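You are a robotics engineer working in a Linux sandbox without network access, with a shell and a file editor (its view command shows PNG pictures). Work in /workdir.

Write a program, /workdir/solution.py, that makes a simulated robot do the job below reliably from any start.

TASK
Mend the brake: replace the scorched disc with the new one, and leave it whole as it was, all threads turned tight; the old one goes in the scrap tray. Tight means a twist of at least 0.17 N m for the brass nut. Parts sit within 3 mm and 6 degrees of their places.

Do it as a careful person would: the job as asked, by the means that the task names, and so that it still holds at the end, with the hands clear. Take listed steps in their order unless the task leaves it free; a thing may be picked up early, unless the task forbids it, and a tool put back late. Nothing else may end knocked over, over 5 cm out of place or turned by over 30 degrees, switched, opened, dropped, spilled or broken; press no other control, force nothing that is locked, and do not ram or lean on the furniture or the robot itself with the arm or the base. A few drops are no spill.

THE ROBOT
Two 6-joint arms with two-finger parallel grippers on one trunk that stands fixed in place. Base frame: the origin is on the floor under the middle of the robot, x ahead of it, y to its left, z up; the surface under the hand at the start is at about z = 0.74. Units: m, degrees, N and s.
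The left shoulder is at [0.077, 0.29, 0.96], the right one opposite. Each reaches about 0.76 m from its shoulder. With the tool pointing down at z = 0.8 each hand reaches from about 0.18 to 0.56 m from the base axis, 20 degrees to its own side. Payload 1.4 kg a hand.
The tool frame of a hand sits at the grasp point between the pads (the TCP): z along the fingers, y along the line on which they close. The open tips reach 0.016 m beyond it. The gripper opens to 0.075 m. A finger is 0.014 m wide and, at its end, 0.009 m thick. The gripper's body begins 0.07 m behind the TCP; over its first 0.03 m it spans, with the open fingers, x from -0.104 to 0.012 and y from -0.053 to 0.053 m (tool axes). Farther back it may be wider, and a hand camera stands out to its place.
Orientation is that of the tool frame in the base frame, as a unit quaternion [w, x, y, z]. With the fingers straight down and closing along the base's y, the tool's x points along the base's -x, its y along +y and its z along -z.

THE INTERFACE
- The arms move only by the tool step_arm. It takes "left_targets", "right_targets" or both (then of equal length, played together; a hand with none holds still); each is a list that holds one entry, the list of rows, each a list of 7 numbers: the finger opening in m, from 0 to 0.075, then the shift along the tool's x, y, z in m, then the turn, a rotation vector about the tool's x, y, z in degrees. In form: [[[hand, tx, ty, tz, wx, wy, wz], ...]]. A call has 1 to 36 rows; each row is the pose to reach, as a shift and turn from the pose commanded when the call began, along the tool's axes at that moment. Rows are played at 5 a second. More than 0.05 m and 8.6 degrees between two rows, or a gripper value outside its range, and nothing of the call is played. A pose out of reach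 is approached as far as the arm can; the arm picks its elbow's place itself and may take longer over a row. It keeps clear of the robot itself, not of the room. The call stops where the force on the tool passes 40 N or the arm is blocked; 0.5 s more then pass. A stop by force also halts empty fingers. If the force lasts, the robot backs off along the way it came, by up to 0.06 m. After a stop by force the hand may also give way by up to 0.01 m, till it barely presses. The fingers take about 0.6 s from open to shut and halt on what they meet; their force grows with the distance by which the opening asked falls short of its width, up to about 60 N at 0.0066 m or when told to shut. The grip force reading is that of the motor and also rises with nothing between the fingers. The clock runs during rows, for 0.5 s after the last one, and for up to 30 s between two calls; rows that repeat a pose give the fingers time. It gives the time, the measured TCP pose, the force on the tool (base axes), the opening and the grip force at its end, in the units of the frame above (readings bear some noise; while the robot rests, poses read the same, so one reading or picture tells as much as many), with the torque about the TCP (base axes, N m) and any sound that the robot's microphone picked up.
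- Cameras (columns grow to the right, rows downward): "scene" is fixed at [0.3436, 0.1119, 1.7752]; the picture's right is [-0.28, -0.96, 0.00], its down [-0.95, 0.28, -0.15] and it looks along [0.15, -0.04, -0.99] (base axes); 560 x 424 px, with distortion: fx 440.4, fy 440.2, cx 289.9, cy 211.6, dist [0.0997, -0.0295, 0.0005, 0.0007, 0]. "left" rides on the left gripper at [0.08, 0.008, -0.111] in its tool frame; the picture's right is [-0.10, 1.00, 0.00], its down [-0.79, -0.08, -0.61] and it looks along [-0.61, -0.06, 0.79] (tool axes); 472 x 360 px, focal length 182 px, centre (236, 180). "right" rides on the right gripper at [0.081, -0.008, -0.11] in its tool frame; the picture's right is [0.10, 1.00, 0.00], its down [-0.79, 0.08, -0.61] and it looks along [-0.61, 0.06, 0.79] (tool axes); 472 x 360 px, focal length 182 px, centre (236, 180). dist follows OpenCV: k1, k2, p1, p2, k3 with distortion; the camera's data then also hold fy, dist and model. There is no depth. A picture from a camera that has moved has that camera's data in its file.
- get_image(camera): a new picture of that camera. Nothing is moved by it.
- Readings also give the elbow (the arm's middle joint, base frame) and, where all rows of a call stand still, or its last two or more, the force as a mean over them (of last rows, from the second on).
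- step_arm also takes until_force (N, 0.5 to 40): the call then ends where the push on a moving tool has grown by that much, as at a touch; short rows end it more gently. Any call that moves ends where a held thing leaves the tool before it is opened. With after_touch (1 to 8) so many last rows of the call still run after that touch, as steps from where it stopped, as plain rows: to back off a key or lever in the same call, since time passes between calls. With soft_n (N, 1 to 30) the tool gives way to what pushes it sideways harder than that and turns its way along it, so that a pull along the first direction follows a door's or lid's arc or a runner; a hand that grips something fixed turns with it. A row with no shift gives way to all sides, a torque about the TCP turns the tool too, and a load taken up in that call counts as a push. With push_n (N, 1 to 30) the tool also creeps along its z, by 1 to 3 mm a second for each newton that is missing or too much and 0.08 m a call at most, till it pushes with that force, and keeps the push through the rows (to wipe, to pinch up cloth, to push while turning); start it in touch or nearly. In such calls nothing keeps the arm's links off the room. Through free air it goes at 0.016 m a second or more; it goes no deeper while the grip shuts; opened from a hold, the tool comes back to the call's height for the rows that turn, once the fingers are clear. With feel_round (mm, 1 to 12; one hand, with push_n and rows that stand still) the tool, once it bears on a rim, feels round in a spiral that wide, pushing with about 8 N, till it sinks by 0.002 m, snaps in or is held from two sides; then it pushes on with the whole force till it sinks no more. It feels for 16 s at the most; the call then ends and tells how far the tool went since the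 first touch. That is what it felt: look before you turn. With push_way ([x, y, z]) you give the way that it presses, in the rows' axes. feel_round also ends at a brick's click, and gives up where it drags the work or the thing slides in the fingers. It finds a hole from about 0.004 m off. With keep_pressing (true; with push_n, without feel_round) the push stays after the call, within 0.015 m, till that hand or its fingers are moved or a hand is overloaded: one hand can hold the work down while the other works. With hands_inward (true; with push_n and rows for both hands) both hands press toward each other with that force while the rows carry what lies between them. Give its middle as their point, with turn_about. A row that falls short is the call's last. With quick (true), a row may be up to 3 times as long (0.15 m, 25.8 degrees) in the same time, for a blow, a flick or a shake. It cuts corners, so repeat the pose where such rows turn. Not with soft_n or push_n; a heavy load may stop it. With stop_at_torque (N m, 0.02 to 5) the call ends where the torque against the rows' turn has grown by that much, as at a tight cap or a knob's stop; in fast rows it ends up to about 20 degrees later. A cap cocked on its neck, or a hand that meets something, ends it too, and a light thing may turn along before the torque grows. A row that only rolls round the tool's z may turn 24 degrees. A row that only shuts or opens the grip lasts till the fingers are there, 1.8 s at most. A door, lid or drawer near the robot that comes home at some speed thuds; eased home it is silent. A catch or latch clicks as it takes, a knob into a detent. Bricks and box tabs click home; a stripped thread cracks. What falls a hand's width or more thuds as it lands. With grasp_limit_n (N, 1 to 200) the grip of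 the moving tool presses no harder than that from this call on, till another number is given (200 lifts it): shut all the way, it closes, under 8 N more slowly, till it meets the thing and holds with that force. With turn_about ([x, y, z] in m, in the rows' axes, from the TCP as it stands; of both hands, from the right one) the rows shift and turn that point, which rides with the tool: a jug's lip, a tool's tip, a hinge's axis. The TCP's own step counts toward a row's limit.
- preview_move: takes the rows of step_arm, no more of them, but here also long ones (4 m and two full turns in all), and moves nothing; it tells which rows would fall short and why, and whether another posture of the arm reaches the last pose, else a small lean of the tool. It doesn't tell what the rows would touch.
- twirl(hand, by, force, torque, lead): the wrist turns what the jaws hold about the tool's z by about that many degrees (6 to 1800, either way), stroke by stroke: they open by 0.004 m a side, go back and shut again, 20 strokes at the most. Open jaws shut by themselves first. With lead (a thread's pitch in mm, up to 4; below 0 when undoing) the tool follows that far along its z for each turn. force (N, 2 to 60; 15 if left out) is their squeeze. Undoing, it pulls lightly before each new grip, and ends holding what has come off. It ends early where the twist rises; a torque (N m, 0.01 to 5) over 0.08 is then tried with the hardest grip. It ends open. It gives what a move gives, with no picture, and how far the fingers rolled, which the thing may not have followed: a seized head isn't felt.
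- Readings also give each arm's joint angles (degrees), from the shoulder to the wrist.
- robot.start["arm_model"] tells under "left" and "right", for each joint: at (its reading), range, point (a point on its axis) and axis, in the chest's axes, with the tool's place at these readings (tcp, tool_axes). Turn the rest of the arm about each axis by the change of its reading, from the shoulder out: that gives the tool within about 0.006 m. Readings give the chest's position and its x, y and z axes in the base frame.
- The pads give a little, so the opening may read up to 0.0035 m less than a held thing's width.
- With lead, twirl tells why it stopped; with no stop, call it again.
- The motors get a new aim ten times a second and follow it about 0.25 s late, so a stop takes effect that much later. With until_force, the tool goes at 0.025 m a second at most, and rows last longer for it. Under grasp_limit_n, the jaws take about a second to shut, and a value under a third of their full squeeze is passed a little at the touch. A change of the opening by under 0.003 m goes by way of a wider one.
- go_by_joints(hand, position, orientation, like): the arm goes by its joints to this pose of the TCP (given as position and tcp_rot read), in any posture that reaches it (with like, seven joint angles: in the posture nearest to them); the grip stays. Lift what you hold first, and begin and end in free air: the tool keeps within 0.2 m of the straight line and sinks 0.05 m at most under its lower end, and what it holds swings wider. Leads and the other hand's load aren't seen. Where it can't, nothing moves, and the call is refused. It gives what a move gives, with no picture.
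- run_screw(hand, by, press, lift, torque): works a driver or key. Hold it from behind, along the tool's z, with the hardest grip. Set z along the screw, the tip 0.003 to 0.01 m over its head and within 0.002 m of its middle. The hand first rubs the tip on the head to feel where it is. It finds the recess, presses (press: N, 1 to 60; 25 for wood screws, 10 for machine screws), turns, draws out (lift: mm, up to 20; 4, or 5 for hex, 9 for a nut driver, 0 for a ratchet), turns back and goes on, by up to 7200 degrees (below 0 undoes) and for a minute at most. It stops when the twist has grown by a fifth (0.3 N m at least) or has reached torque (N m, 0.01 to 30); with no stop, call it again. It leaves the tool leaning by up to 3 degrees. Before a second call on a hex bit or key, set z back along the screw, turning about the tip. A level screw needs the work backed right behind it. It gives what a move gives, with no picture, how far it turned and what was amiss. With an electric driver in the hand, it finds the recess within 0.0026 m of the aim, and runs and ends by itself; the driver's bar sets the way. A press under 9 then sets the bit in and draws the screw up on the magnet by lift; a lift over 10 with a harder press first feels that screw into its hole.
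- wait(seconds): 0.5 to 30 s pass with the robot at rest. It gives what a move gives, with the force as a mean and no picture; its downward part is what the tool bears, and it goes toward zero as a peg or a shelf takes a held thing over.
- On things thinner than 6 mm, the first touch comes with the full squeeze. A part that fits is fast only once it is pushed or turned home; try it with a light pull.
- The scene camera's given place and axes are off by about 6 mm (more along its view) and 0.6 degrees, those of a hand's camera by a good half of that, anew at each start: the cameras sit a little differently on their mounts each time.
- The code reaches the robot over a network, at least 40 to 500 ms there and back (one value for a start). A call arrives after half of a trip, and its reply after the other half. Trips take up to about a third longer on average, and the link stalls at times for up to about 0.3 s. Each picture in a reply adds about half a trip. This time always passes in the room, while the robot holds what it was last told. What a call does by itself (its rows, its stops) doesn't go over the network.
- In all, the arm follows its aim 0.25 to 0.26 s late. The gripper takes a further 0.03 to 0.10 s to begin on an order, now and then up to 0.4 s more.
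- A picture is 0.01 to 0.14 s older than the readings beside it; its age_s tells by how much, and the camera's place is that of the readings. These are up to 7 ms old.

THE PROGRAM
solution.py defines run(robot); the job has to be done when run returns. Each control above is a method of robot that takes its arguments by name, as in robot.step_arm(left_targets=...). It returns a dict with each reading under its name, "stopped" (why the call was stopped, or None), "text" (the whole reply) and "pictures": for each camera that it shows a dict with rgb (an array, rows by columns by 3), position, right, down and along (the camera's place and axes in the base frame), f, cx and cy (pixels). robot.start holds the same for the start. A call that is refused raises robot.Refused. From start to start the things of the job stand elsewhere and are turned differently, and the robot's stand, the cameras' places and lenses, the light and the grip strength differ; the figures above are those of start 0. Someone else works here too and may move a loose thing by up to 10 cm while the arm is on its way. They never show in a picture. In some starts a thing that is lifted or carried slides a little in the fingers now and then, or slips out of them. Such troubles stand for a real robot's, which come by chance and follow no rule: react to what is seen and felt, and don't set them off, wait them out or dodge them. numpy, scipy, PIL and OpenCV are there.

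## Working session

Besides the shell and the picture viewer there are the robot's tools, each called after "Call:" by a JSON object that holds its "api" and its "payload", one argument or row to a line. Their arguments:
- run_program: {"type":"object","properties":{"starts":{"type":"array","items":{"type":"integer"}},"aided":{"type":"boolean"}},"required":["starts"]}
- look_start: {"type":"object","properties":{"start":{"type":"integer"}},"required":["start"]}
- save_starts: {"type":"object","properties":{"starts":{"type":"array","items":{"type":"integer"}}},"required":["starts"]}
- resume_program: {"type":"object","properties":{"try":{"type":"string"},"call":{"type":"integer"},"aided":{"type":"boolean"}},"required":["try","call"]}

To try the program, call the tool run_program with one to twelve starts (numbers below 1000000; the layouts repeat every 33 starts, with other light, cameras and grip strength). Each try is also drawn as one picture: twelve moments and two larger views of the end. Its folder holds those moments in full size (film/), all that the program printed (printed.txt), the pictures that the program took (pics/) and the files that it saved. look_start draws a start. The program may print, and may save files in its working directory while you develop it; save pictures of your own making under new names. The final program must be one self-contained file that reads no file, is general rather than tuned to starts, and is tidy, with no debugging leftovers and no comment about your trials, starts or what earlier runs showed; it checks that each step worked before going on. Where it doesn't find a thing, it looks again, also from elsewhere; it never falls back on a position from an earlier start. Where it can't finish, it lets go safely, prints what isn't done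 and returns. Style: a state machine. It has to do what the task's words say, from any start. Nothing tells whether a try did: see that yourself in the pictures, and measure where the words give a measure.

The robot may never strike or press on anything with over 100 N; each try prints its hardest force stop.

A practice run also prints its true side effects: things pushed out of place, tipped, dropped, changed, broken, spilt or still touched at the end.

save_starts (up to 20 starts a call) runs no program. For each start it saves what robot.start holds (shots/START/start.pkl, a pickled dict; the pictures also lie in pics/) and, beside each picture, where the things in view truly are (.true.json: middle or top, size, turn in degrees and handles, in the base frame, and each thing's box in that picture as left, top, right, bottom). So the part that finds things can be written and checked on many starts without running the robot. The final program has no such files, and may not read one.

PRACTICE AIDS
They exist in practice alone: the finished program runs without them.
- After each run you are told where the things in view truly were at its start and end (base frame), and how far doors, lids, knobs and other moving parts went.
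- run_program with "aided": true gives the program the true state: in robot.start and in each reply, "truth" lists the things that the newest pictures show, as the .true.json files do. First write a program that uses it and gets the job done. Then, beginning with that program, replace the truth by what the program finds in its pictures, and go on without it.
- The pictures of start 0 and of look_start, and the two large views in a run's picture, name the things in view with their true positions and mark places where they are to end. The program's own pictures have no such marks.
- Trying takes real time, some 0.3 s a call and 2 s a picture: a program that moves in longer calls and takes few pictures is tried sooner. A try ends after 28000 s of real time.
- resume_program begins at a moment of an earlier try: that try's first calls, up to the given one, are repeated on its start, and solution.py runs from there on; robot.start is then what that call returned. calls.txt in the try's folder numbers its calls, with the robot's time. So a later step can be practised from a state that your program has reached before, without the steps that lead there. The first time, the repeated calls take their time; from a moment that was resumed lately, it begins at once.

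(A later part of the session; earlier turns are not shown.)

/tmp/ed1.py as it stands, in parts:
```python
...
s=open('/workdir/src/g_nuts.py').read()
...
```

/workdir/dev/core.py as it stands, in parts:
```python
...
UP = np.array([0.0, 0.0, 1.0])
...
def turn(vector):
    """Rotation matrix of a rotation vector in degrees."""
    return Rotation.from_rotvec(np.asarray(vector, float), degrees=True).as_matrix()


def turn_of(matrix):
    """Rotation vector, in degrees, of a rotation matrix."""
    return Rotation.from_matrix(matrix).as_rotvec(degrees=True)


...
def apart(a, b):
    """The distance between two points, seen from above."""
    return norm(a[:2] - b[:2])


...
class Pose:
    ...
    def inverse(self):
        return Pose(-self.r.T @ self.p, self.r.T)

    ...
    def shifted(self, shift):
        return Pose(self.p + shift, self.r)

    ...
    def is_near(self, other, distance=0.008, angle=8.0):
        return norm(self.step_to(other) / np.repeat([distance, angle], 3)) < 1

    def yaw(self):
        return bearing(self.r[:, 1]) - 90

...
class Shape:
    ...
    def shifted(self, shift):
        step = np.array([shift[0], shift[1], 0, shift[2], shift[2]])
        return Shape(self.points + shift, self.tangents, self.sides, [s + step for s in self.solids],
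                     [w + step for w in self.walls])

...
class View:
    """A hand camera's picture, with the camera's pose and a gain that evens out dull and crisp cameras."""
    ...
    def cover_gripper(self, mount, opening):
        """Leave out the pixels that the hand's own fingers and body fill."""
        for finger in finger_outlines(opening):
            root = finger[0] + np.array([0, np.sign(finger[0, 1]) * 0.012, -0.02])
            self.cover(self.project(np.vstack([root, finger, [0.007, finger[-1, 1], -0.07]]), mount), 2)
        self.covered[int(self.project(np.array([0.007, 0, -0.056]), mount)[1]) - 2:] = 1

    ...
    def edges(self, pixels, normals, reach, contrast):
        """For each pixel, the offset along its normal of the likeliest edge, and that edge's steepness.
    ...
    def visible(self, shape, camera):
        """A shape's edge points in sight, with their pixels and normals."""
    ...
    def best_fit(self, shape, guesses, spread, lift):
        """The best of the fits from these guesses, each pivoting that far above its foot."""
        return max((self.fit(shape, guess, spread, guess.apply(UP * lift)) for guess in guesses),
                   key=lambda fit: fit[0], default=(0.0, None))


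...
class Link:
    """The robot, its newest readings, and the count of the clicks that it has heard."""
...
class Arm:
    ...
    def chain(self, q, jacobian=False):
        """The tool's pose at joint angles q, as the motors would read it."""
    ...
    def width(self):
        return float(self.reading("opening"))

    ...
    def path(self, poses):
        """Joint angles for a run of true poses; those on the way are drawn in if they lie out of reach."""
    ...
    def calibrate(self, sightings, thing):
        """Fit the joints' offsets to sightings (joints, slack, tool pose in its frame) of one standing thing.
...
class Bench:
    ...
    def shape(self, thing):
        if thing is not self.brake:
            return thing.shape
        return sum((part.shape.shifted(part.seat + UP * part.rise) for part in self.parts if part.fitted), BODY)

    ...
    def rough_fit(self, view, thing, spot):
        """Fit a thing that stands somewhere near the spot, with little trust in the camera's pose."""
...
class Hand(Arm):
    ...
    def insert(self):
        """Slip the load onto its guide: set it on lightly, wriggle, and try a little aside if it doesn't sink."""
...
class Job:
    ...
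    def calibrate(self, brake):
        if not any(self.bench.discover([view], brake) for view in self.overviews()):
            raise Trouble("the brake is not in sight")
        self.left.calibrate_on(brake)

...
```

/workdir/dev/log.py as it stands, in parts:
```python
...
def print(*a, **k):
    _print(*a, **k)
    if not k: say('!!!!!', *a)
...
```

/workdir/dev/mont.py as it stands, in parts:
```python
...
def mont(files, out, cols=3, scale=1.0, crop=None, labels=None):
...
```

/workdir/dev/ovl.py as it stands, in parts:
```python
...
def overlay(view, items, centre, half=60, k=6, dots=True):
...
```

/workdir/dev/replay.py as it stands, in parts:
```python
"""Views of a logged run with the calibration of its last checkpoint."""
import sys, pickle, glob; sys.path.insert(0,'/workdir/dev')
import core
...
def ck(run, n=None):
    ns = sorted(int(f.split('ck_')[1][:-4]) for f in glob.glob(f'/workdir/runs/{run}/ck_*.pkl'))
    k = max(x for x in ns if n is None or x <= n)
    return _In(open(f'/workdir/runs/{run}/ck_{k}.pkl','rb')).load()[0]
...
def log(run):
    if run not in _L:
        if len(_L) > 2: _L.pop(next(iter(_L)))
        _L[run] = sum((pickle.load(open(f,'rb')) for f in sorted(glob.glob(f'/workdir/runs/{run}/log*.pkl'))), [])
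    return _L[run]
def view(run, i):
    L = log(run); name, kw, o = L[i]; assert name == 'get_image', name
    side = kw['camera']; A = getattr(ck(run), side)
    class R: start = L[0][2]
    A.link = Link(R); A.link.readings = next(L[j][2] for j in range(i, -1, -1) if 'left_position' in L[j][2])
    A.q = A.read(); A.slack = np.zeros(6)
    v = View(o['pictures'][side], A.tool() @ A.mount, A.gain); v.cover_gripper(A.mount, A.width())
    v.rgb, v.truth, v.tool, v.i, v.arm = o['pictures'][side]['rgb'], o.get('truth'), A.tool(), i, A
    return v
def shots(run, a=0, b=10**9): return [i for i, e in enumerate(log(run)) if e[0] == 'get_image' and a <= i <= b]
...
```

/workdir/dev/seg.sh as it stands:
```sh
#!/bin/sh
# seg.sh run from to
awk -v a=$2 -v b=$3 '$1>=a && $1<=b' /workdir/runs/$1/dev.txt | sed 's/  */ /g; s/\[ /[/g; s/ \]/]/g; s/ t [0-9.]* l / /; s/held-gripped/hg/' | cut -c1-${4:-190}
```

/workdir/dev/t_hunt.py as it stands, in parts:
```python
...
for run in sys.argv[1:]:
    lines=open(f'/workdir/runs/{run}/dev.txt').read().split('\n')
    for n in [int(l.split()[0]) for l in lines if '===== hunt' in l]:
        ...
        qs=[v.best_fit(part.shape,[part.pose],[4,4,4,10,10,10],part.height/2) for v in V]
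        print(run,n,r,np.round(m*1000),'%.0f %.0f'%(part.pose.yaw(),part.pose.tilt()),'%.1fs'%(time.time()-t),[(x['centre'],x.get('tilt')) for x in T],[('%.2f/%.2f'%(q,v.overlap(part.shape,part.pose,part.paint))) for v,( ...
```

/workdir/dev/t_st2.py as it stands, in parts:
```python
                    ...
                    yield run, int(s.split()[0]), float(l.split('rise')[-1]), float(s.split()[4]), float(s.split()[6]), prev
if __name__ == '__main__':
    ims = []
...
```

```bash
cd /workdir; dev/seg.sh 029_start335 352 385 200; echo; dev/seg.sh 029_start327 130 146 330
```

```text
352 truth P 453 212 804 y-90 | N 426 319 753 y-34
352 load end plate q [0.63 0.63] 451.8 210.8 795.2 y-0.1 t0.3 hg [0.1 -0.1 -0.1 0. -0.4 -0.1]
352 see brake ok q [0.47 0.44 0.44 0.17 0.17 0.47 0.47] 454.6 208.7 739.7 y0.6 t0.2
353 trim<aim_at_seat [450.6 214. 821.7] y-60 [-1.9 1.3 -1. 0.1 0.2 -0.1] F [-3.4, 0.1, -0.5] Mz -0.07 op 0.041 50.8 rise 16.5
354 trim<aim_at_seat [450.6 214. 821.7] y-60 [-1.8 1.3 -0.9 0.1 0.2 -0.1] F [-3.7, 0.6, -0.7] Mz -0.03 op 0.041 50.5 rise 16.6
355 trim<aim_at_seat [450.6 214. 821.7] y-60 [-1.8 1.3 -0.9 0.1 0.2 -0.1] F [-3.4, -0.2, -0.2] Mz -0.05 op 0.041 51.1 rise 16.6
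356 insert<fit [450.7 213.5 819.2] y-59 [-1.7 0.9 4. 0. 0.3 0.3] F [-1.5, 1.5, 4.7] Mz -0.07 op 0.041 50.8 rise 14.0
357 insert<fit [452.3 212.5 810.8] y-60 [-0.1 -0.2 -4.3 0.3 0.2 -0.4] F [4.9, -0.4, -1.8] Mz -0.12 op 0.041 50.9 rise 5.6
358 press_home<fit [452. 212.7 805.4] y-60 [-0.3 0.2 0.2 0.1 0.3 0.] F [-0.1, 1.2, 6.7] Mz -0.11 op 0.041 50.9 rise 0.2
359 ease<press_home [452.3 212.6 805.7] y-60 [0.2 -0.1 0.3 -0. -0.1 -0.] F [-0.4, 1.1, 2.8] Mz -0.11 op 0.041 50.9 rise 0.5
360 grip<let_go<fit [452. 212.5 805.8] y-60 F [0.9, 0.8, 1.5] Mz -0.03 op 0.0522 0.1 rise 0.6
361 fit<attempt [453.2 212.5 838.1] y-60 [1.1 0. 2.4 0.1 0.1 0.1] F [-0.4, -0.2, -2.3] Mz 0.0 op 0.0522 0.1 
362 truth D 455 210 774 y-151 | P 455 210 788 y-90 | N 434 375 753 y-22 | B 455 210 767 y-90
362 see brake FAILED q [0.39 0.38 0.39 0.14 0.13 0.39 0.39] 454.6 208.7 739.7 y0.6 t0.2
362 !!!!! fit: the brake is not where it was
363 withdraw<recover [453.7 212.4 846.3] y-60 [0.5 -0.1 1.6 -0. -0.1 -0.] F [0.0, -0.3, -1.6] Mz -0.01 op 0.0522 0.0 
363 ===== search brake real 1121
364 overviews<search [367.2 154.6 977.3] y-21 [-0.8 0. 0.5 0.1 -0.1 0.1] F [-3.9, 1.4, -2.0] Mz -0.04 op 0.0751 0.1 
365 truth T 420 -38 754 y-107
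365 discover brake True q 0.46 454.2 209.6 740.0 y-1.0 t0.0
365 ===== start nut real 1127
366 take<fetch [430.8 372.1 800.] y12 [0.1 -2.8 -0.5 -0.5 0.2 0.2] F [-0.4, -1.1, 1.3] Mz -0.01 op 0.0438 0.0 
367 see nut ok q [0.79] 433.3 375.6 739.5 y-76.8 t0.1
368 take<fetch [430.4 373.8 782.3] y12 [0.3 -1.1 0.2 -0.2 -0.1 0.1] F [-0.5, -0.6, 2.3] Mz 0.03 op 0.0438 0.0 
369 see nut ok q [0.77] 433.2 376.2 739.7 y-76.8 t0.1
370 take<fetch [432.9 374.5 771.1] y12 [3. -1. 0.8 -0.1 -0.3 0.1] F [0.7, -0.3, 0.7] Mz 0.01 op 0.0438 0.1 
371 trim<take [432.6 376.3 772.] y12 [2.7 0.8 1.7 -0.1 -0.4 0.2] F [4.7, 0.9, -0.9] Mz 0.04 op 0.0438 0.0 
372 trim<take [431.8 375.1 770.5] y11 [1.9 -0.4 0.2 0. -0.2 -0.] F [-0.7, 0.3, 1.8] Mz 0.01 op 0.0438 0.0 
373 see nut ok q [0.69] 433.5 375.9 739.3 y-76.8 t0.2
374 grip<take<fetch [431.7 375.4 770.3] y11 F [0.3, 0.7, 2.0] Mz 0.03 op 0.0227 31.5 
375 take<fetch [432. 375.1 783.1] y11 [0.3 -0.2 0.9 0.1 -0. -0.1] F [0.4, 0.3, -2.9] Mz 0.01 op 0.0227 31.1 
376 withdraw<take [431.9 375.6 855.8] y11 [-0.1 0.4 -0.2 -0.1 0. 0.1] F [-0.5, 1.2, -3.4] Mz 0.0 op 0.0227 30.8 
377 truth N 433 375 838 y-22
377 load nut q [0.66 0.71] 433.7 375.9 824.6 y-76.8 t0.2 hg [-0. -0.1 -0.2 0.1 0.1 0.]
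378 approach_seat<start [494.5 207.6 843.2] y78 [1.7 0.5 -1. -0.1 -0.2 -0.] F [0.7, 0.6, 0.9] Mz -0.02 op 0.0227 31.6 rise 27.0
379 truth N 495 209 825 y44
379 load nut q [0.72 0.73] 494.9 209.2 812.2 y-10.2 t0.3 hg [-0.1 -0.2 -0. 0.2 0. 0.]
379 see brake ok q [0.5 0.5 0.5 0.15 0.16 0.5 0.5] 454.4 211.0 740.7 y-2.1 t0.4
380 aim_at_seat<start [494.7 206.9 829.3] y78 [1.7 -0.8 1.1 -0.1 -0.4 -0.1] F [0.1, -0.1, 1.8] Mz 0.01 op 0.0227 31.0 rise 12.6
381 truth N 496 208 811 y44 | N 476 340 753 y-21
381 load nut q [0.68 0.71] 495.3 208.5 798.3 y-10.3 t0.5 hg [0.1 -0.1 -0.1 0.2 0. 0.]
381 see brake ok q [0.52] 454.2 210.6 740.7 y1.1 t0.5
382 trim<aim_at_seat [493.1 209.2 830.2] y78 [0.7 -0.2 1.7 0. -0. -0.1] F [3.3, -1.5, -0.3] Mz 0.03 op 0.0227 31.4 rise 13.2
383 start<start [493.3 209.2 821.9] y78 [0.9 -0.3 -1.1 0. 0.3 0.1] F [1.1, -1.3, 6.5] Mz -0.03 op 0.0227 30.7 rise 4.9
384 start<start [493. 210.7 821.9] y-112 [-0.6 -1.9 -1.2 -0.7 0.3 -0.1] F [-4.8, 1.0, -0.4] Mz 0.05 op 0.0227 31.1 rise 4.9
385 truth N 494 210 804 y-145 | O 422 -37 748 y-73
385 see brake ok q [0.58] 452.9 210.0 740.9 y-0.8 t0.3
385 sits nut q 0.78 rise 5.4 tilt 0.0 count 5.4

130 stand_round<undo [493.3 146.8 819.6] y-120 [0.2 1.4 -0.3 0.5 -0.1 -0.1] F [-6.7, 2.3, -0.7] Mz 0.04 op 0.044 0.1 
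131 truth N 485 144 803 y-95 | T 616 -178 754 y-107
131 see brake ok q [0.66] 510.3 108.7 739.4 y-1.0 t0.4
131 sits nut q 0.69 rise 4.9 tilt 0.0 count 5.0
132 seize<stroke [493.9 146.4 819.5] y-120 [0.5 0.9 -0.3 0.3 -0.1 -0.1] F [-4.1, 1.7, 5.1] Mz 0.02 op 0.0227 20.6 
133 stroke<undo [490.8 138.8 819.9] y80 [-0.3 -0.5 -0.4 -0. 0.2 -0.4] F [-2.3, 0.6, 1.0] Mz -0.07 op 0.0227 21.1 
134 stand_round<undo [493.8 147.7 821.] y-120 [0.4 2.3 0.6 0.6 -0. 0.1] F [-6.1, 2.0, 0.2] Mz 0.04 op 0.0439 0.0 
135 truth N 485 144 804 y105 | N 514 237 753 y-27
135 see brake ok q [0.65] 510.2 109.0 739.4 y-1.0 t0.5
135 sits nut q 0.68 rise 5.5 tilt 0.0 count 5.5
136 seize<stroke [494.7 146.7 821.2] y-120 [1.4 1. 0.8 0.3 -0.3 -0.3] F [4.8, -1.3, 2.5] Mz 0.01 op 0.0229 21.4 
137 stroke<undo [487.7 144.4 821.8] y-10 [-0.7 1. 1.2 0.3 0.3 -0.2] F [-2.4, 0.7, -4.6] Mz -0.07 op 0.0229 21.9 
138 >> step_arm left hand out of reach, approached as far as the arm can: row 1 (row 1: the arm can't take that pose from this posture; short by 0.0 m and 3.0 degrees)
138 !!!!! unscrew: the left arm was stopped: out of reach
139 withdraw<recover [491.3 144.4 854.6] y-10 [4.3 0.7 8.9 0.4 1.1 0.3] F [-3.7, 1.1, -1.8] Mz 0.06 op 0.0442 0.0 
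140 limber<recover [501.4 156.3 877.7] y-11 [2.1 1.1 -4.1 -0.2 0.9 -0.5] F [0.0, 0.5, -2.9] Mz 0.04 op 0.0442 0.1 
141 limber<recover [489.5 141.7 850.] y-11 [-1.7 -2.6 -4.6 0.2 0.7 -0.7] F [-0.4, 0.5, 1.2] Mz -0.09 op 0.0442 0.0 
141 ===== unscrew nut real 644
142 stand_round<undo [493.3 147. 842.1] y-120 [-0. 1.3 -3.5 0.3 0.6 0.1] F [-7.8, 2.0, -0.7] Mz 0.04 op 0.0442 0.1 
143 truth N 485 143 804 y-145
143 see brake ok q [0.66] 510.0 108.8 739.3 y-0.9 t0.4
143 sits nut q 0.73 rise 5.9 tilt 0.0 count 5.8
144 stand_round<undo [492. 146.8 817.2] y-120 [-1.1 1.1 -3.2 0.2 0.5 -0.1] F [-1.9, 0.3, 0.8] Mz 0.06 op 0.0442 0.1 
145 see brake ok q [0.66] 510.5 108.0 739.5 y-1.0 t0.3
145 sits nut q 0.68 rise 5.8 tilt 0.0 count 5.8
146 trim<stand_round [499.9 143.7 824.3] y-120 [6.4 -1.3 3.7 -0.4 -1. 0.] F [-2.3, 1.6, -2.1] Mz -0.05 op 0.0442 0.1 
```

```bash
cd /workdir; python3 - <<'EOF'
import glob, re, numpy as np, collections
R = collections.defaultdict(list)
for d in sorted(glob.glob('runs/02[589]_start*')):
    state = ''
    for l in open(d + '/dev.txt'):
        if '=====' in l: state = ' '.join(l.split()[2:-2])
        m = re.match(r'(\d+)\s+see (.*?) (ok|FAILED) q \[(.*?)\]', l)
        if m:
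            q = [float(x) for x in m[4].split()]
            R[m[2]].append((max(q[0], q[-1], *q[2::2]) if m[2] != 'x' else 0, d[-3:], m[1], state, m[3]))
for k, v in R.items():
    v.sort(); q = np.array([x[0] for x in v])
    print(k, len(v), 'pct 0.1,1,5,50', np.percentile(q, [.1, 1, 5, 50]).round(2)); print('   ', [x for x in v[:9]])
S = collections.defaultdict(list)
for d in sorted(glob.glob('runs/02[589]_start*')):
    for l in open(d + '/dev.txt'):
        m = re.match(r'(\d+)\s+sits (.*?) q (\S+) rise (\S+) tilt (\S+)', l)
        if m: S[m[2]].append((float(m[3]), d[-3:], m[1], m[4], m[5]))
for k, v in S.items(): v.sort(); print('sits', k, len(v), v[:5], 'max tilt', max(float(x[4]) for x in v), 'max rise', max(float(x[3]) for x in v))
EOF
```

```text
brake 3890 pct 0.1,1,5,50 [0.42 0.47 0.53 0.63]
    [(0.39, '335', '362', 'fit end plate', 'FAILED'), (0.41, '312', '355', 'fit end plate', 'ok'), (0.42, '313', '276', 'take_off end plate', 'ok'), (0.42, '313', '468', 'fit end plate', 'ok'), (0.42, '331', '268', 'take_off end plate', 'ok'), (0.42, '331', '271', 'take_off end plate', 'ok'), (0.42, '331', '451', 'fit end plate', 'ok'), (0.43, '305', '317', 'take_off end plate', 'ok'), (0.43, '307', '222', 'take_off end plate', 'ok')]
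nut 501 pct 0.1,1,5,50 [0.24 0.49 0.7  0.78]
    [(0.22, '312', '357', 'start nut', 'FAILED'), (0.25, '304', '519', 'start nut', 'FAILED'), (0.36, '326', '597', 'start nut', 'FAILED'), (0.41, '300', '593', 'stand_up nut', 'FAILED'), (0.45, '324', '526', 'stand_up nut', 'FAILED'), (0.49, '300', '588', 'stand_up nut', 'FAILED'), (0.5, '324', '528', 'stand_up nut', 'FAILED'), (0.51, '300', '590', 'stand_up nut', 'FAILED'), (0.53, '324', '524', 'stand_up nut', 'ok')]
end plate 150 pct 0.1,1,5,50 [0.39 0.56 0.61 0.7 ]
    [(0.36, '331', '414', 'fit end plate', 'FAILED'), (0.55, '328', '413', 'fit end plate', 'ok'), (0.57, '311', '288', 'stand_up end plate', 'ok'), (0.58, '328', '411', 'fit end plate', 'ok'), (0.6, '306', '358', 'fit end plate', 'ok'), (0.61, '307', '330', 'fit end plate', 'ok'), (0.61, '307', '332', 'fit end plate', 'ok'), (0.61, '311', '290', 'stand_up end plate', 'ok'), (0.61, '324', '350', 'stand_up end plate', 'ok')]
collar 132 pct 0.1,1,5,50 [0.12 0.69 0.73 0.82]
    [(0.03, '303', '358', 'fit collar', 'FAILED'), (0.68, '327', '371', 'fit collar', 'ok'), (0.7, '307', '309', 'fit collar', 'ok'), (0.7, '312', '312', 'fit collar', 'ok'), (0.7, '313', '425', 'fit collar', 'ok'), (0.72, '300', '412', 'fit collar', 'ok'), (0.72, '327', '367', 'fit collar', 'ok'), (0.73, '300', '414', 'fit collar', 'ok'), (0.73, '330', '408', 'fit collar', 'ok')]
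scorched disc 126 pct 0.1,1,5,50 [0.58 0.76 0.82 0.92]
    [(0.55, '324', '406', 'scrap scorched disc', 'ok'), (0.75, '327', '326', 'scrap scorched disc', 'ok'), (0.8, '318', '366', 'stand_up scorched disc', 'ok'), (0.8, '327', '323', 'scrap scorched disc', 'ok'), (0.81, '318', '368', 'stand_up scorched disc', 'ok'), (0.82, '300', '350', 'scrap scorched disc', 'ok'), (0.82, '327', '304', 'scrap scorched disc', 'ok'), (0.83, '300', '331', 'stand_up scorched disc', 'ok'), (0.83, '313', '356', 'scrap scorched disc', 'ok')]
scrap tray 46 pct 0.1,1,5,50 [0.48 0.54 0.68 0.84]
    [(0.47, '324', '398', 'scrap scorched disc', 'ok'), (0.62, '319', '270', 'scrap scorched disc', 'ok'), (0.67, '306', '275', 'scrap scorched disc', 'ok'), (0.7, '312', '271', 'scrap scorched disc', 'ok'), (0.73, '311', '338', 'scrap scorched disc', 'ok'), (0.74, '318', '394', 'scrap scorched disc', 'ok'), (0.74, '335', '271', 'scrap scorched disc', 'ok'), (0.76, '300', '378', 'scrap scorched disc', 'ok'), (0.76, '301', '289', 'scrap scorched disc', 'ok')]
new disc 138 pct 0.1,1,5,50 [0.72 0.74 0.76 0.83]
    [(0.72, '312', '287', 'fit new disc', 'ok'), (0.74, '307', '285', 'fit new disc', 'ok'), (0.75, '313', '378', 'fit new disc', 'ok'), (0.75, '313', '397', 'fit new disc', 'ok'), (0.75, '319', '283', 'fit new disc', 'ok'), (0.76, '312', '283', 'fit new disc', 'ok'), (0.76, '313', '395', 'fit new disc', 'ok'), (0.76, '319', '281', 'fit new disc', 'ok'), (0.76, '327', '344', 'fit new disc', 'ok')]
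sits nut 3063 [(0.09, '304', '738', '4.7', '0.0'), (0.11, '304', '738', '9.6', '0.0'), (0.23, '304', '712', '6.7', '0.0'), (0.24, '304', '865', '12.0', '0.0'), (0.27, '303', '572', '6.2', '0.0')] max tilt 0.0 max rise 12.5
sits new disc 33 [(0.72, '306', '328', '0.3', '0.1'), (0.74, '309', '344', '0.6', '0.4'), (0.74, '312', '306', '0.7', '0.2'), (0.74, '313', '419', '0.7', '0.2'), (0.74, '315', '340', '0.1', '0.4')] max tilt 0.4 max rise 0.8
sits collar 33 [(0.67, '312', '327', '0.9', '0.5'), (0.68, '328', '385', '0.2', '0.3'), (0.69, '304', '405', '0.0', '0.0'), (0.71, '301', '346', '0.4', '0.2'), (0.71, '319', '326', '0.9', '0.8')] max tilt 1.5 max rise 0.9
sits end plate 32 [(0.45, '312', '355', '0.2', '0.3'), (0.46, '307', '350', '0.3', '0.2'), (0.49, '313', '478', '0.1', '0.1'), (0.5, '305', '484', '0.3', '0.4'), (0.5, '306', '379', '0.4', '0.3')] max tilt 0.4 max rise 0.7
```

```bash
cd /workdir; cat dev/ovl.py dev/mont.py; export OMP_NUM_THREADS=1; cat > dev/t_b.py <<'EOF'
import sys; sys.path.insert(0,'/workdir/dev')
from replay import *
ims = []
for run, i in (('029_start335', 362), ('029_start331', 268)):
    job = ck(run, i); B = job.bench
    for p in (B.collar, B.plate): p.fitted = True
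    if i == 362: B.new_disc.fitted = True
    v = view(run, i); shape = B.shape(B.brake)
    q, p = v.best_fit(shape, [B.brake.pose], [4, 4, 3, 1, 1, 3], .06); print(q)
    im = cv2.resize(v.rgb, None, fx=3, fy=3, interpolation=cv2.INTER_CUBIC)
    pts, px, n = v.visible(shape, p.inverse() @ v.pose); off, st = v.edges(px, n, 1.5, shape.contrast)
    g = st ** 2 / (st ** 2 + 16) * np.exp(-.5 * (off / .5) ** 2)
    for u, k in zip(px, g): cv2.circle(im, tuple(np.int32((u + .5) * 3)), 2, (int(255 * (1 - k)), int(255 * k), 0), -1)
    c = np.int32(px.mean(0) * 3); ims.append(im[max(c[1] - 280, 0):][:560, c[0] - 300:c[0] + 300])
cv2.imwrite('/workdir/pics/brake_q.png', np.hstack(ims)[..., ::-1])
EOF
python3 dev/t_b.py
```

```text
import sys; sys.path.insert(0,'/workdir/dev')
from core import *
from PIL import Image, ImageDraw
def overlay(view, items, centre, half=60, k=6, dots=True):
    u,v = np.round(view.project(np.asarray(centre))).astype(int)
    box=(u-half,v-half,u+half,v+half)
    im=Image.fromarray(view.rgb).crop(box).resize((2*half*k,)*2,Image.BICUBIC); d=ImageDraw.Draw(im)
    if dots:
      for shape,pose in items:
        pts,_=shape.outline(pose.inverse().apply(view.pose.p))
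        for x,y in view.project(pose.apply(pts)):
            x=(x+.5-box[0])*k; y=(y+.5-box[1])*k; d.ellipse([x-1,y-1,x+1,y+1],fill=(0,255,0))
    return np.array(im)
import sys
from PIL import Image, ImageDraw
def mont(files, out, cols=3, scale=1.0, crop=None, labels=None):
    ims=[Image.open(f).convert('RGB') if isinstance(f,str) else Image.fromarray(f) for f in files]
    if crop: ims=[i.crop(crop) for i in ims]
    ims=[i.resize((int(i.width*scale),int(i.height*scale)),Image.BICUBIC) for i in ims]
    w=max(i.width for i in ims); h=max(i.height for i in ims)
    rows=(len(ims)+cols-1)//cols
    M=Image.new('RGB',(w*cols,h*rows))
    for k,i in enumerate(ims):
        l=labels[k] if labels else (files[k].split('/')[-1] if isinstance(files[k],str) else str(k))
        ImageDraw.Draw(i).text((3,3),str(l),fill=(255,0,255))
        M.paste(i,(w*(k%cols),h*(k//cols)))
    M.save(out)
0.3102568098588471
0.417629561408464
```

View /workdir/pics/brake_q.png

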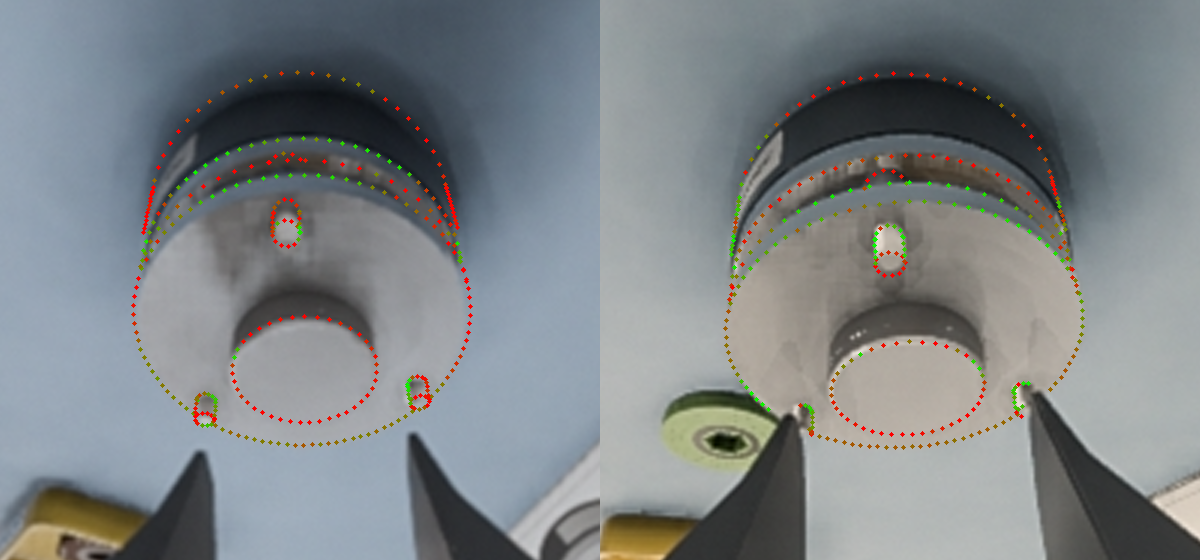

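```bash
cd /workdir; export OMP_NUM_THREADS=1; python3 - <<'EOF'
import glob, re
for d in sorted(glob.glob('runs/02[589]_start*')):
    rows = [l for l in open(d + '/dev.txt') if re.match(r'\d+\s+cal ', l)]
    last = [r for r, n in zip(rows, rows[1:] + [' 0 cal 1 ']) if n.split()[2] == '1']
    print(d[-3:], ' || '.join(re.sub(r'q \[.*?\] ', '', re.sub(r'\s+', ' ', r.strip())).replace(' t0.0', '').replace(' 740.0', '') for r in last))
EOF
```

```text
300 21 cal 7 miss 0.83 509.4 63.5 y0.2 off [-0. -0.7 0.8 -0.9 1.2 0.4] sag 1.7 play 0.18
301 17 cal 7 miss 0.65 490.7 67.6 y0.4 off [-0. -0.9 0.7 4. 1.7 -6.1] sag 9.2 play 0.16
302 17 cal 7 miss 0.58 454.3 209.5 y-0.8 off [-0. -0.7 1.1 -0.7 -0.5 -2.8] sag -0.8 play 0.17
303 17 cal 7 miss 0.69 506.9 105.4 y-0.6 off [-0. -0.8 1.4 -1.7 -0.9 2.6] sag -0.8 play 0.15 || 313 cal 7 miss 0.69 442.3 -50.6 y24.4 off [ 0. -0.2 0.1 0.5 0.5 0.3] sag 3.1 play 0.15
304 17 cal 7 miss 0.73 521.9 102.3 y-0.8 off [ 0. 0.3 -0.2 -3.8 -1. 4.7] sag -2.9 play 0.13 || 326 cal 7 miss 0.88 530.0 -158.1 y-18.1 off [ 0. 0.1 -0.1 -0.8 -1.1 -0.1] sag 1.0 play 0.11
305 17 cal 7 miss 0.68 526.9 50.6 y-0.7 off [-0. 0.7 -1.4 -4.3 -2.4 -1. ] sag -0.6 play 0.13 || 385 cal 7 miss 0.70 558.2 -241.2 y26.5 off [ 0. -0.3 0. 3.1 -0.2 -0.2] sag 5.7 play 0.15
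306 17 cal 7 miss 0.69 486.2 209.6 y-0.4 off [-0. -1. 1.2 3.8 -0.1 0.1] sag 4.9 play 0.16
307 17 cal 7 miss 0.56 450.4 161.7 y0.1 off [ 0. -1.1 1.3 0.1 0.5 -0.2] sag 1.3 play 0.18
308 17 cal 7 miss 0.72 487.5 113.4 y0.2 off [-0. -0.8 0.7 4.4 1.5 1.8] sag 6.7 play 0.17
309 17 cal 7 miss 0.53 412.6 157.3 y0.0 off [ 0. -0.5 0.9 -2.7 -0.2 3. ] sag -2.3 play 0.16 || 296 cal 7 miss 0.58 521.9 -103.2 y2.5 off [ 0. -0.3 -0.1 -2. 1. -1.1] sag 3.3 play 0.15
310 17 cal 7 miss 0.61 551.8 164.9 y-0.7 off [-0. -0.5 0.9 0.3 1.4 -2. ] sag 1.3 play 0.16
311 17 cal 7 miss 0.43 402.7 161.7 y0.1 off [ 0. -0.8 1. -0.3 0.6 -0.6] sag 0.4 play 0.15
312 17 cal 7 miss 0.55 390.9 162.5 y0.6 off [ 0. -0.9 1.2 2.5 0.5 -1.8] sag 1.9 play 0.15
313 17 cal 7 miss 0.46 561.8 162.1 y0.3 off [ 0. -0.3 0.4 -1.7 0.9 0.3] sag 0.3 play 0.16 || 349 cal 7 miss 0.61 545.5 -157.7 y17.3 off [ 0. -0.4 -0.1 -0.7 1.5 -1.1] sag 4.3 play 0.14
314 17 cal 7 miss 0.63 510.0 106.8 y-0.7 off [-0. -0.4 0.7 -1.6 0. 4.4] sag -0.4 play 0.17 || 316 cal 7 miss 0.58 633.4 -184.9 y10.7 off [ 0. 0.5 -0.1 0.6 -0.3 -1.9] sag -0.9 play 0.15
315 17 cal 7 miss 0.66 535.1 161.4 y0.4 off [-0. -1. 0.4 5.6 0.5 2.4] sag 10.2 play 0.17
316 17 cal 7 miss 0.67 486.5 154.8 y-0.8 off [-0. -0.6 0.4 4.4 -1.2 1.9] sag 6.3 play 0.16
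317 17 cal 7 miss 0.68 513.9 108.3 y0.1 off [-0. -0.1 0.3 -2. 0.2 3.2] sag -1.0 play 0.14 || 325 cal 7 miss 0.73 495.2 -184.8 y-28.2 off [-0. -0.1 -0.2 0.2 -0.1 0.3] sag 3.8 play 0.12
318 17 cal 7 miss 0.54 460.4 209.0 y-0.3 off [ 0. -0.2 0.4 -1.7 -0.6 -1.2] sag -1.2 play 0.15
319 17 cal 7 miss 0.56 404.5 158.2 y0.6 off [ 0. -0.4 0.4 -0.3 -0.8 0. ] sag 0.2 play 0.15
320 17 cal 7 miss 0.67 549.9 113.3 y0.4 off [ 0. -0.4 0.7 1. 1.2 0.5] sag 1.0 play 0.16 || 359 cal 7 miss 0.83 571.6 -204.0 y8.4 off [ 0. -0.1 0.3 2.4 -0.1 -2.7] sag 3.2 play 0.15
321 17 cal 7 miss 0.59 501.2 119.0 y0.5 off [ 0. -0.6 1.1 0.5 1.9 -3.8] sag 1.2 play 0.16 || 307 cal 7 miss 0.60 633.3 -61.3 y-12.3 off [-0. 0.1 -0.4 -3.5 -1.8 -3.5] sag 2.3 play 0.12
322 17 cal 7 miss 0.59 514.0 206.7 y-0.5 off [-0. -0.2 0.8 -2.8 -0.6 2.3] sag -3.6 play 0.13
323 17 cal 7 miss 0.80 445.5 166.4 y0.3 off [-0. -0.7 1. 2. 2.1 -0.4] sag 1.7 play 0.17
324 17 cal 7 miss 0.71 441.7 162.3 y0.5 off [-0. -0.9 1.3 2.6 1.2 1.8] sag 2.7 play 0.15
325 17 cal 7 miss 0.63 492.6 104.1 y-1.0 off [-0. -0.9 1.2 1.8 -2.3 -1.2] sag 3.6 play 0.16 || 313 cal 7 miss 0.86 601.0 -170.4 y25.1 off [-0. 0.1 -0. -1. 0.5 -0.6] sag 1.2 play 0.13
326 17 cal 7 miss 0.55 541.5 216.4 y-0.4 off [-0. -0.8 0.8 2.9 1.5 -3.7] sag 4.1 play 0.17 || 311 cal 7 miss 0.97 592.1 -67.7 y-11.2 off [ 0. 0.8 0.2 2.1 1.6 -0.3] sag -4.1 play 0.17
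327 17 cal 7 miss 0.53 511.6 109.3 y-0.8 off [-0. -0.4 0.2 -1.6 -0.1 -1.4] sag 3.0 play 0.13 || 319 cal 7 miss 0.78 622.5 -171.1 y-16.0 off [-0. 0.2 0.1 -1.7 -1.4 1.6] sag -1.3 play 0.15
328 17 cal 7 miss 0.50 497.5 112.2 y0.0 off [ 0. -1.2 1.2 1. 0.7 -0.4] sag 5.0 play 0.16 || 307 cal 7 miss 0.75 533.3 -51.8 y21.9 off [-0. -0.1 0.2 1.6 -0.3 0.1] sag 2.6 play 0.15
329 17 cal 7 miss 0.61 496.6 106.9 y-1.0 off [-0. -0.6 1. 1.1 -0.9 1.2] sag 2.3 play 0.15 || 313 cal 7 miss 0.51 434.1 -183.8 y28.8 off [ 0. -0.5 -0.1 3.4 0.4 1.6] sag 6.2 play 0.16
330 17 cal 7 miss 0.80 500.0 111.0 y-0.3 off [-0. -0.3 1.1 0.3 0.6 2.1] sag -1.3 play 0.16 || 315 cal 7 miss 2.17 494.0 -151.5 y-21.1 off [-0. -2.8 -3.8 10.9 0.3 -0.2] sag 36.7 play 0.19 || 334 cal 7 miss 2.49 488.6 -152.7 y-22.8 off [-0. -4.2 -3. 11.9 0.8 1.4] sag 42.7 play 0.16 || 353 cal 7 miss 0.79 489.9 -150.0 y-21.4 off [ 0. -0.6 0.3 4.8 0.2 0.3] sag 7.2 play 0.13
331 17 cal 7 miss 0.57 513.3 65.7 y0.7 off [-0. -0.6 0.7 -1.8 2.5 2.7] sag 0.9 play 0.15 || 340 cal 7 miss 0.58 479.0 -218.6 y7.9 off [ 0. -0.2 -0.2 -0.2 -0.4 2.5] sag 2.6 play 0.14
332 17 cal 7 miss 0.56 493.8 63.9 y0.5 off [-0. -0.9 1.3 2.3 1.1 0.1] sag 3.5 play 0.17 || 313 cal 7 miss 0.69 485.1 -159.2 y14.0 off [ 0. -0.3 0.2 -0.9 -1.3 1.8] sag 2.2 play 0.12
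335 17 cal 7 miss 0.56 454.4 209.7 y-0.5 off [-0. -0.7 1.1 -0.8 -0.4 -2.4] sag -0.7 play 0.17
```

```bash
cd /workdir; export OMP_NUM_THREADS=1; cat > dev/t_cal.py <<'EOF'
import sys, re; sys.path.insert(0,'/workdir/dev')
from replay import *
def groups(run):
    rows = [l.split() for l in open(f'/workdir/runs/{run}/dev.txt') if re.match(r'\d+\s+cal ', l)]
    G = []
    for r in rows:
        if r[2] == '1': G.append([])
        G[-1].append(int(r[0]))
    return G
def replay_cal(run, idx, variant):
    L = log(run); side = L[idx[0]][1]['camera']; job = ck(run, idx[0]); A = getattr(job, side); bench = job.bench
    thing = bench.tray if side == 'right' else bench.brake
    class R: start = L[0][2]
    A.link = Link(R); A.offsets, A.sag, A.play = np.zeros(6), 0.0, A.PLAY.copy()
    shape, top = bench.shape(thing), bench.top(thing); pose = thing.pose; shots_ = []
    def read(i):
        A.link.readings = next(L[j][2] for j in range(i, -1, -1) if 'left_position' in L[j][2]); return A.read()
    qprev = read(idx[0] - 2)
    if pose is None: return None
    sight = []; out = []
    for i in idx:
        A.q = read(i); A.slack = np.sign(A.q - qprev); qprev = A.q
        v = View(L[i][2]['pictures'][side], A.tool() @ A.mount, A.gain); v.cover_gripper(A.mount, A.width())
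        shots_.append((A.q, A.slack.copy(), v))
        pose, miss, sight, qs = variant(A, bench, thing, shots_, sight, pose)
        out.append('%.2f/%.2f' % (qs[-1], miss))
    return ' '.join(out) + ' | off %s sag %.1f pose %s qs %s' % (A.offsets.round(1), A.sag * 1000, (pose.p[:2] * 1000).round(1), np.round(qs, 2))
def first(bench, thing, view, pose):
    spots = [s for s in bench.spots(view, thing) if apart(s, pose.p) < 0.13][:2]
    return [bench.rough_fit(view, thing, s)[1] for s in [pose.p] + spots]
def old(A, bench, thing, shots, sight, pose, spread=[5, 5, 4, 1.5, 1.5, 3]):
    shape, top = bench.shape(thing), bench.top(thing); q, slack, view = shots[-1]
    guesses = [pose] if sight else first(bench, thing, view, pose)
    quality, seen = view.best_fit(shape, [view.best_fit(shape, guesses, spread, top)[1]], spread, top)
    sight = sight + [(q, slack, seen.inverse() @ A.tool())]
    return (*A.calibrate(sight, seen), sight, [quality])
def refit(A, bench, thing, shots, sight, pose, spread=[5, 5, 4, 1.5, 1.5, 3], rounds=1):
    shape, top = bench.shape(thing), bench.top(thing)
    pose, miss, sight, qs = old(A, bench, thing, shots, sight, pose)
    for _ in range(rounds):
        sight, qs = [], []
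        for q, slack, view in shots:
            tool = A.chain(q + A.offsets - slack * A.play).shifted(-UP * A.sag); view.pose = tool @ A.mount
            quality, seen = view.best_fit(shape, [view.best_fit(shape, [pose], spread, top)[1]], spread, top)
            sight.append((q, slack, seen.inverse() @ tool)); qs.append(quality)
        pose, miss = A.calibrate(sight, pose)
    return pose, miss, sight, qs
if __name__ == '__main__':
    for run in sys.argv[1:]:
        for idx in groups(run)[1:]:
            for variant in (old, refit):
                print(run[-3:], idx[0], variant.__name__, replay_cal(run, idx, variant), flush=True)
EOF
python3 dev/t_cal.py 029_start330 029_start326 029_start325
```

```text
330 303 old 0.87/0.01 0.85/1.66 0.81/1.86 0.65/1.92 0.90/1.96 0.90/2.08 0.57/2.50 | off [ 0.  -4.7 -2.5 11.8  0.7  1.1] sag 43.2 pose [ 486.3 -152.3] qs [0.57]
330 303 refit 0.87/0.01 0.85/1.70 0.81/1.85 0.74/2.24 0.83/2.37 0.36/2.39 0.57/2.62 | off [ 0.  -1.4  9.8 -3.2  1.2  3.2] sag -32.8 pose [ 479.7 -157.1] qs [0.87 0.85 0.81 0.77 0.83 0.37 0.57]
330 322 old 0.91/0.01 0.90/0.11 0.87/0.26 0.85/0.52 0.90/0.55 0.91/0.75 0.86/0.83 | off [ 0.  -0.5  0.   5.   0.3  0.6] sag 7.7 pose [ 490.5 -149.6] qs [0.86]
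330 322 refit 0.91/0.01 0.90/0.12 0.87/0.26 0.85/0.55 0.90/0.55 0.91/0.75 0.86/0.82 | off [ 0.  -0.5  0.   5.   0.3  0.5] sag 7.7 pose [ 490.4 -149.8] qs [0.91 0.9  0.88 0.85 0.9  0.91 0.86]
330 341 old 0.90/0.01 0.91/0.25 0.90/0.35 0.85/0.65 0.90/0.56 0.90/0.75 0.87/0.85 | off [ 0.  -0.5  0.3  4.8  0.2  0.3] sag 7.2 pose [ 489.9 -149.7] qs [0.87]
330 341 refit 0.90/0.01 0.91/0.26 0.90/0.36 0.86/0.65 0.89/0.55 0.90/0.76 0.87/0.84 | off [ 0.  -0.5  0.3  4.7  0.2  0.3] sag 7.0 pose [ 489.9 -149.8] qs [0.9  0.91 0.9  0.85 0.9  0.9  0.87]
326 299 old 0.83/0.01 0.83/0.21 0.83/0.43 0.82/0.85 0.81/1.02 0.85/1.19 0.84/1.26 | off [-0.   0.8  0.4  1.9  1.6 -0.1] sag -5.1 pose [592.2 -67.8] qs [0.84]
326 299 refit 0.83/0.01 0.83/0.22 0.83/0.43 0.83/0.84 0.81/1.03 0.85/1.18 0.84/1.26 | off [-0.   0.8  0.4  1.9  1.6 -0.1] sag -5.0 pose [592.2 -67.7] qs [0.83 0.83 0.83 0.82 0.81 0.85 0.84]
325 301 old 0.87/0.00 0.87/0.10 0.84/0.38 0.84/0.64 0.88/0.64 0.87/0.81 0.85/0.89 | off [-0.   0.2 -0.1 -1.1  0.5 -0.5] sag 0.5 pose [ 601.2 -170. ] qs [0.85]
325 301 refit 0.87/0.00 0.87/0.11 0.84/0.39 0.84/0.63 0.88/0.66 0.88/0.81 0.85/0.90 | off [-0.   0.2 -0.1 -1.1  0.5 -0.5] sag 0.6 pose [ 601.1 -170. ] qs [0.87 0.87 0.84 0.84 0.88 0.88 0.85]
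```

```bash
cd /workdir; export OMP_NUM_THREADS=1; cat > dev/t_cal2.py <<'EOF'
import sys; sys.path.insert(0,'/workdir/dev')
from t_cal import *
run = '029_start330'; L = log(run); ims = []
for i in (303, 305):
    job = ck(run, i); A = job.right; bench = job.bench; thing = bench.tray
    class R: start = L[0][2]
    A.link = Link(R); A.link.readings = L[i - 1][2]; A.q = A.read()
    v = View(L[i][2]['pictures']['right'], A.tool() @ A.mount, A.gain); v.cover_gripper(A.mount, A.width()); v.rgb = L[i][2]['pictures']['right']['rgb']
    sols = []
    for dx in (-.024, -.016, -.008, 0, .008):
        for dz in (-.016, -.008, 0, .008):
            for spread in ([5, 5, 4, 1.5, 1.5, 3], [8, 8, 8, 4, 4, 8]):
                g = thing.pose.shifted([dx, 0, dz])
                q, p = v.best_fit(thing.shape, [v.best_fit(thing.shape, [g], spread, .027)[1]], spread, .027)
                if q > .7 and not any(p.is_near(s[1], .002, 1) for s in sols): sols.append((q, p))
    for q, p in sorted(sols, key=lambda s: -s[0]): print(i, '%.3f' % q, (p.p * 1000).round(1), turn_of(turn(-UP * p.yaw()) @ p.r).round(1), '%.1f' % p.yaw())
    sols.sort(key=lambda s: s[1].p[2])
    ims += [overlay(v, [(thing.shape, s[1])], s[1].p, half=75, k=4) for s in (sols[0], sols[-1])]
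mont(ims, '/workdir/pics/tray_two.png', cols=2)
EOF
python3 dev/t_cal2.py
```

```text
Traceback (most recent call last):
  File "/workdir/dev/t_cal2.py", line 18, in <module>
    ims += [overlay(v, [(thing.shape, s[1])], s[1].p, half=75, k=4) for s in (sols[0], sols[-1])]
                                                                              ~~~~^^^
IndexError: list index out of range
```

View /workdir/pics/tray_two.png

```text
The path /workdir/pics/tray_two.png does not exist. Please provide a valid path.
```

```bash
cd /workdir; export OMP_NUM_THREADS=1; sed -i 's/g = thing.pose.shifted(\[dx, 0, dz\])/g = standing([.505 + dx, -.14 + dy, .74 + dz], -22)/; s/for dz in (-.016, -.008, 0, .008):/for dz, dy in itertools.product((-.016, -.008, 0, .008), (-.012, -.006, 0)):/' dev/t_cal2.py; python3 dev/t_cal2.py; grep -n "discover scrap\|see scrap" runs/029_start330/dev.txt
```

```text
303 0.909 [ 517.2 -138.1  746.8] [ 2.8 -3.2 -0.1] -20.8
305 0.917 [ 515.5 -138.2  746.3] [ 3.1 -3.5 -0.1] -20.7
25:25  discover scrap tray True q 0.83 507.7 -157.1 740.0 y-23.9 t0.0
450:319  discover scrap tray True q 0.85 500.9 -145.4 740.0 y-21.0 t0.0
472:338  discover scrap tray True q 0.84 508.5 -153.9 740.0 y-23.9 t0.0
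506:367  see scrap tray ok q [0.88] 489.6 -150.2 739.1 y-21.5 t0.1
1008:718  see scrap tray ok q [0.9] 489.8 -149.9 739.2 y-21.2 t0.2
```

View /workdir/pics/tray_two.png

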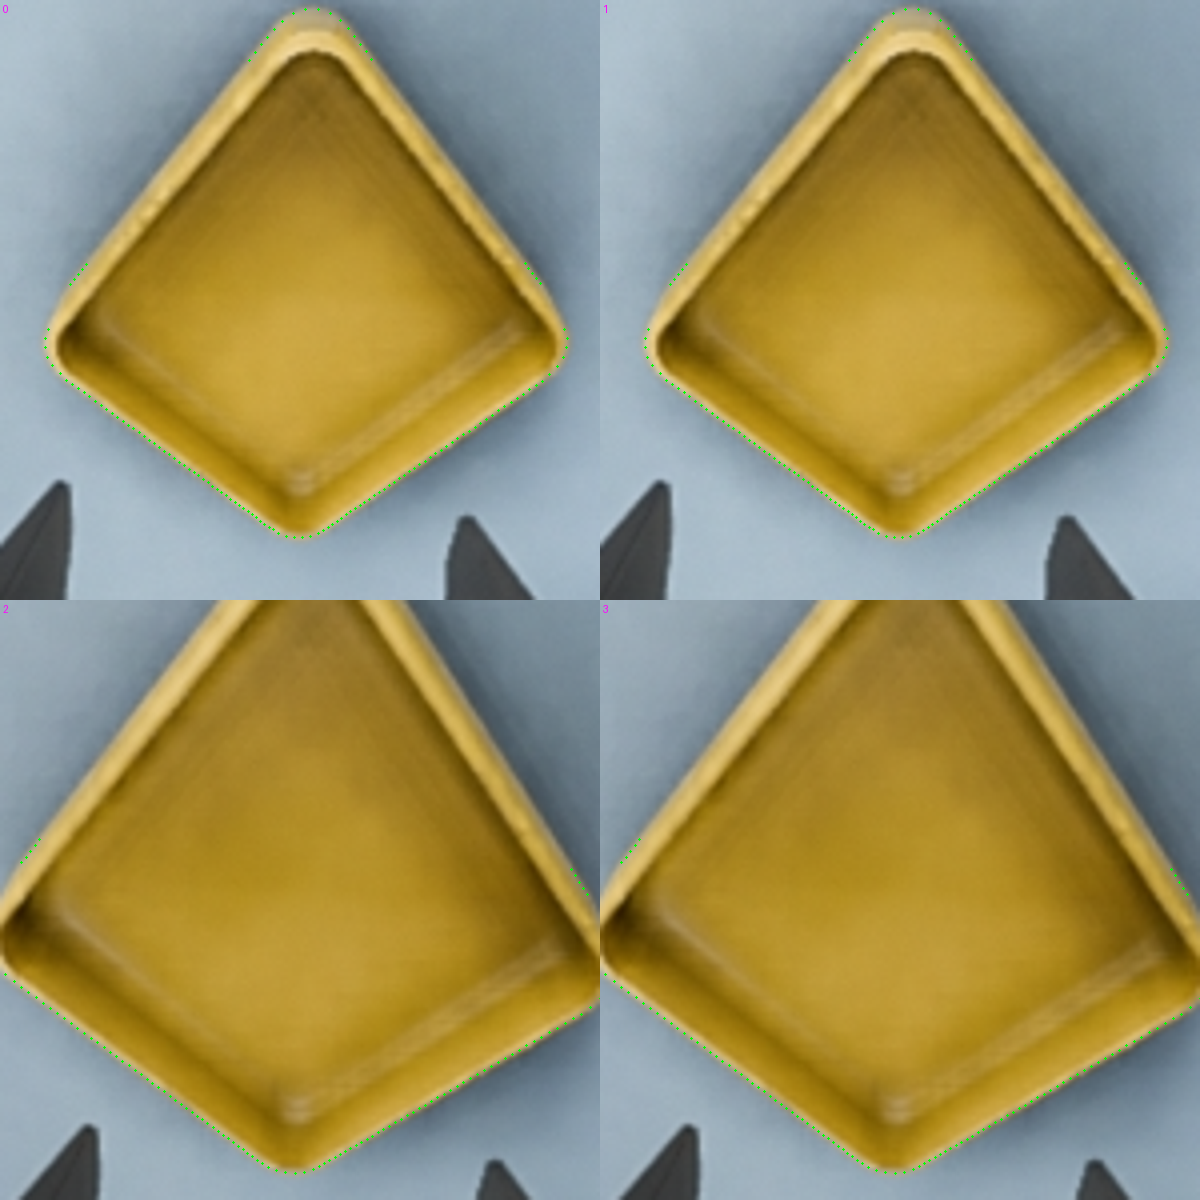

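```bash
cd /workdir; export OMP_NUM_THREADS=1; cat > dev/t_cal3.py <<'EOF'
import sys; sys.path.insert(0,'/workdir/dev')
from t_cal import *
run = '029_start330'; L = log(run); ims = []
i = 303
job = ck(run, i); A = job.right; bench = job.bench; thing = bench.tray
class R: start = L[0][2]
A.link = Link(R); A.link.readings = L[i - 1][2]; A.q = A.read()
v = View(L[i][2]['pictures']['right'], A.tool() @ A.mount, A.gain); v.cover_gripper(A.mount, A.width()); v.rgb = L[i][2]['pictures']['right']['rgb']
def sh(tag, q, p): print(tag, '%.3f' % q, (p.p * 1000).round(1), turn_of(turn(-UP * p.yaw()) @ p.r).round(1), '%.1f' % p.yaw())
spread = [5, 5, 4, 1.5, 1.5, 3]
print(thing.pose.p, bench.spots(v, thing))
for g in first(bench, thing, v, thing.pose):
    sh('guess', 0, g)
    for k in range(6):
        q, g = v.best_fit(thing.shape, [g], spread, .027); sh('  it', q, g)
    ims.append(overlay(v, [(thing.shape, g)], g.p, half=85, k=3))
mont(ims, '/workdir/pics/tray_two.png', cols=2)
EOF
python3 dev/t_cal3.py
```

```text
[ 0.5077 -0.1571  0.74  ] [array([ 0.5218, -0.1445,  0.74  ])]
guess 0.000 [ 521.7 -145.6  738. ] [ 4.4 -2.7 -0.1] -19.6
  it 0.433 [ 521.7 -145.6  737.9] [ 4.7 -2.8 -0.1] -19.5
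  it 0.440 [ 521.9 -145.5  737.8] [ 5.  -2.7 -0.1] -19.2
  it 0.436 [ 522.1 -145.4  737.6] [ 5.4 -2.6 -0.1] -18.8
  it 0.441 [ 522.2 -145.4  737.5] [ 5.8 -2.3 -0.1] -18.5
  it 0.446 [ 522.5 -145.2  737.3] [ 6.4 -2.2 -0.1] -18.1
  it 0.445 [ 522.6 -145.2  737.3] [ 6.7 -2.  -0.1] -17.8
guess 0.000 [ 526.4 -133.5  738.1] [ 2.1 -4.1 -0.1] -21.2
  it 0.869 [ 526.4 -133.5  738.1] [ 2.1 -4.2 -0.1] -21.2
  it 0.869 [ 526.4 -133.4  738.1] [ 2.1 -4.2 -0.1] -21.2
  it 0.867 [ 526.4 -133.4  738.1] [ 2.1 -4.2 -0.1] -21.2
  it 0.867 [ 526.4 -133.5  738.2] [ 2.1 -4.1 -0.1] -21.2
  it 0.868 [ 526.4 -133.4  738.1] [ 2.1 -4.2 -0.1] -21.2
  it 0.867 [ 526.4 -133.5  738.1] [ 2.1 -4.1 -0.1] -21.2
```

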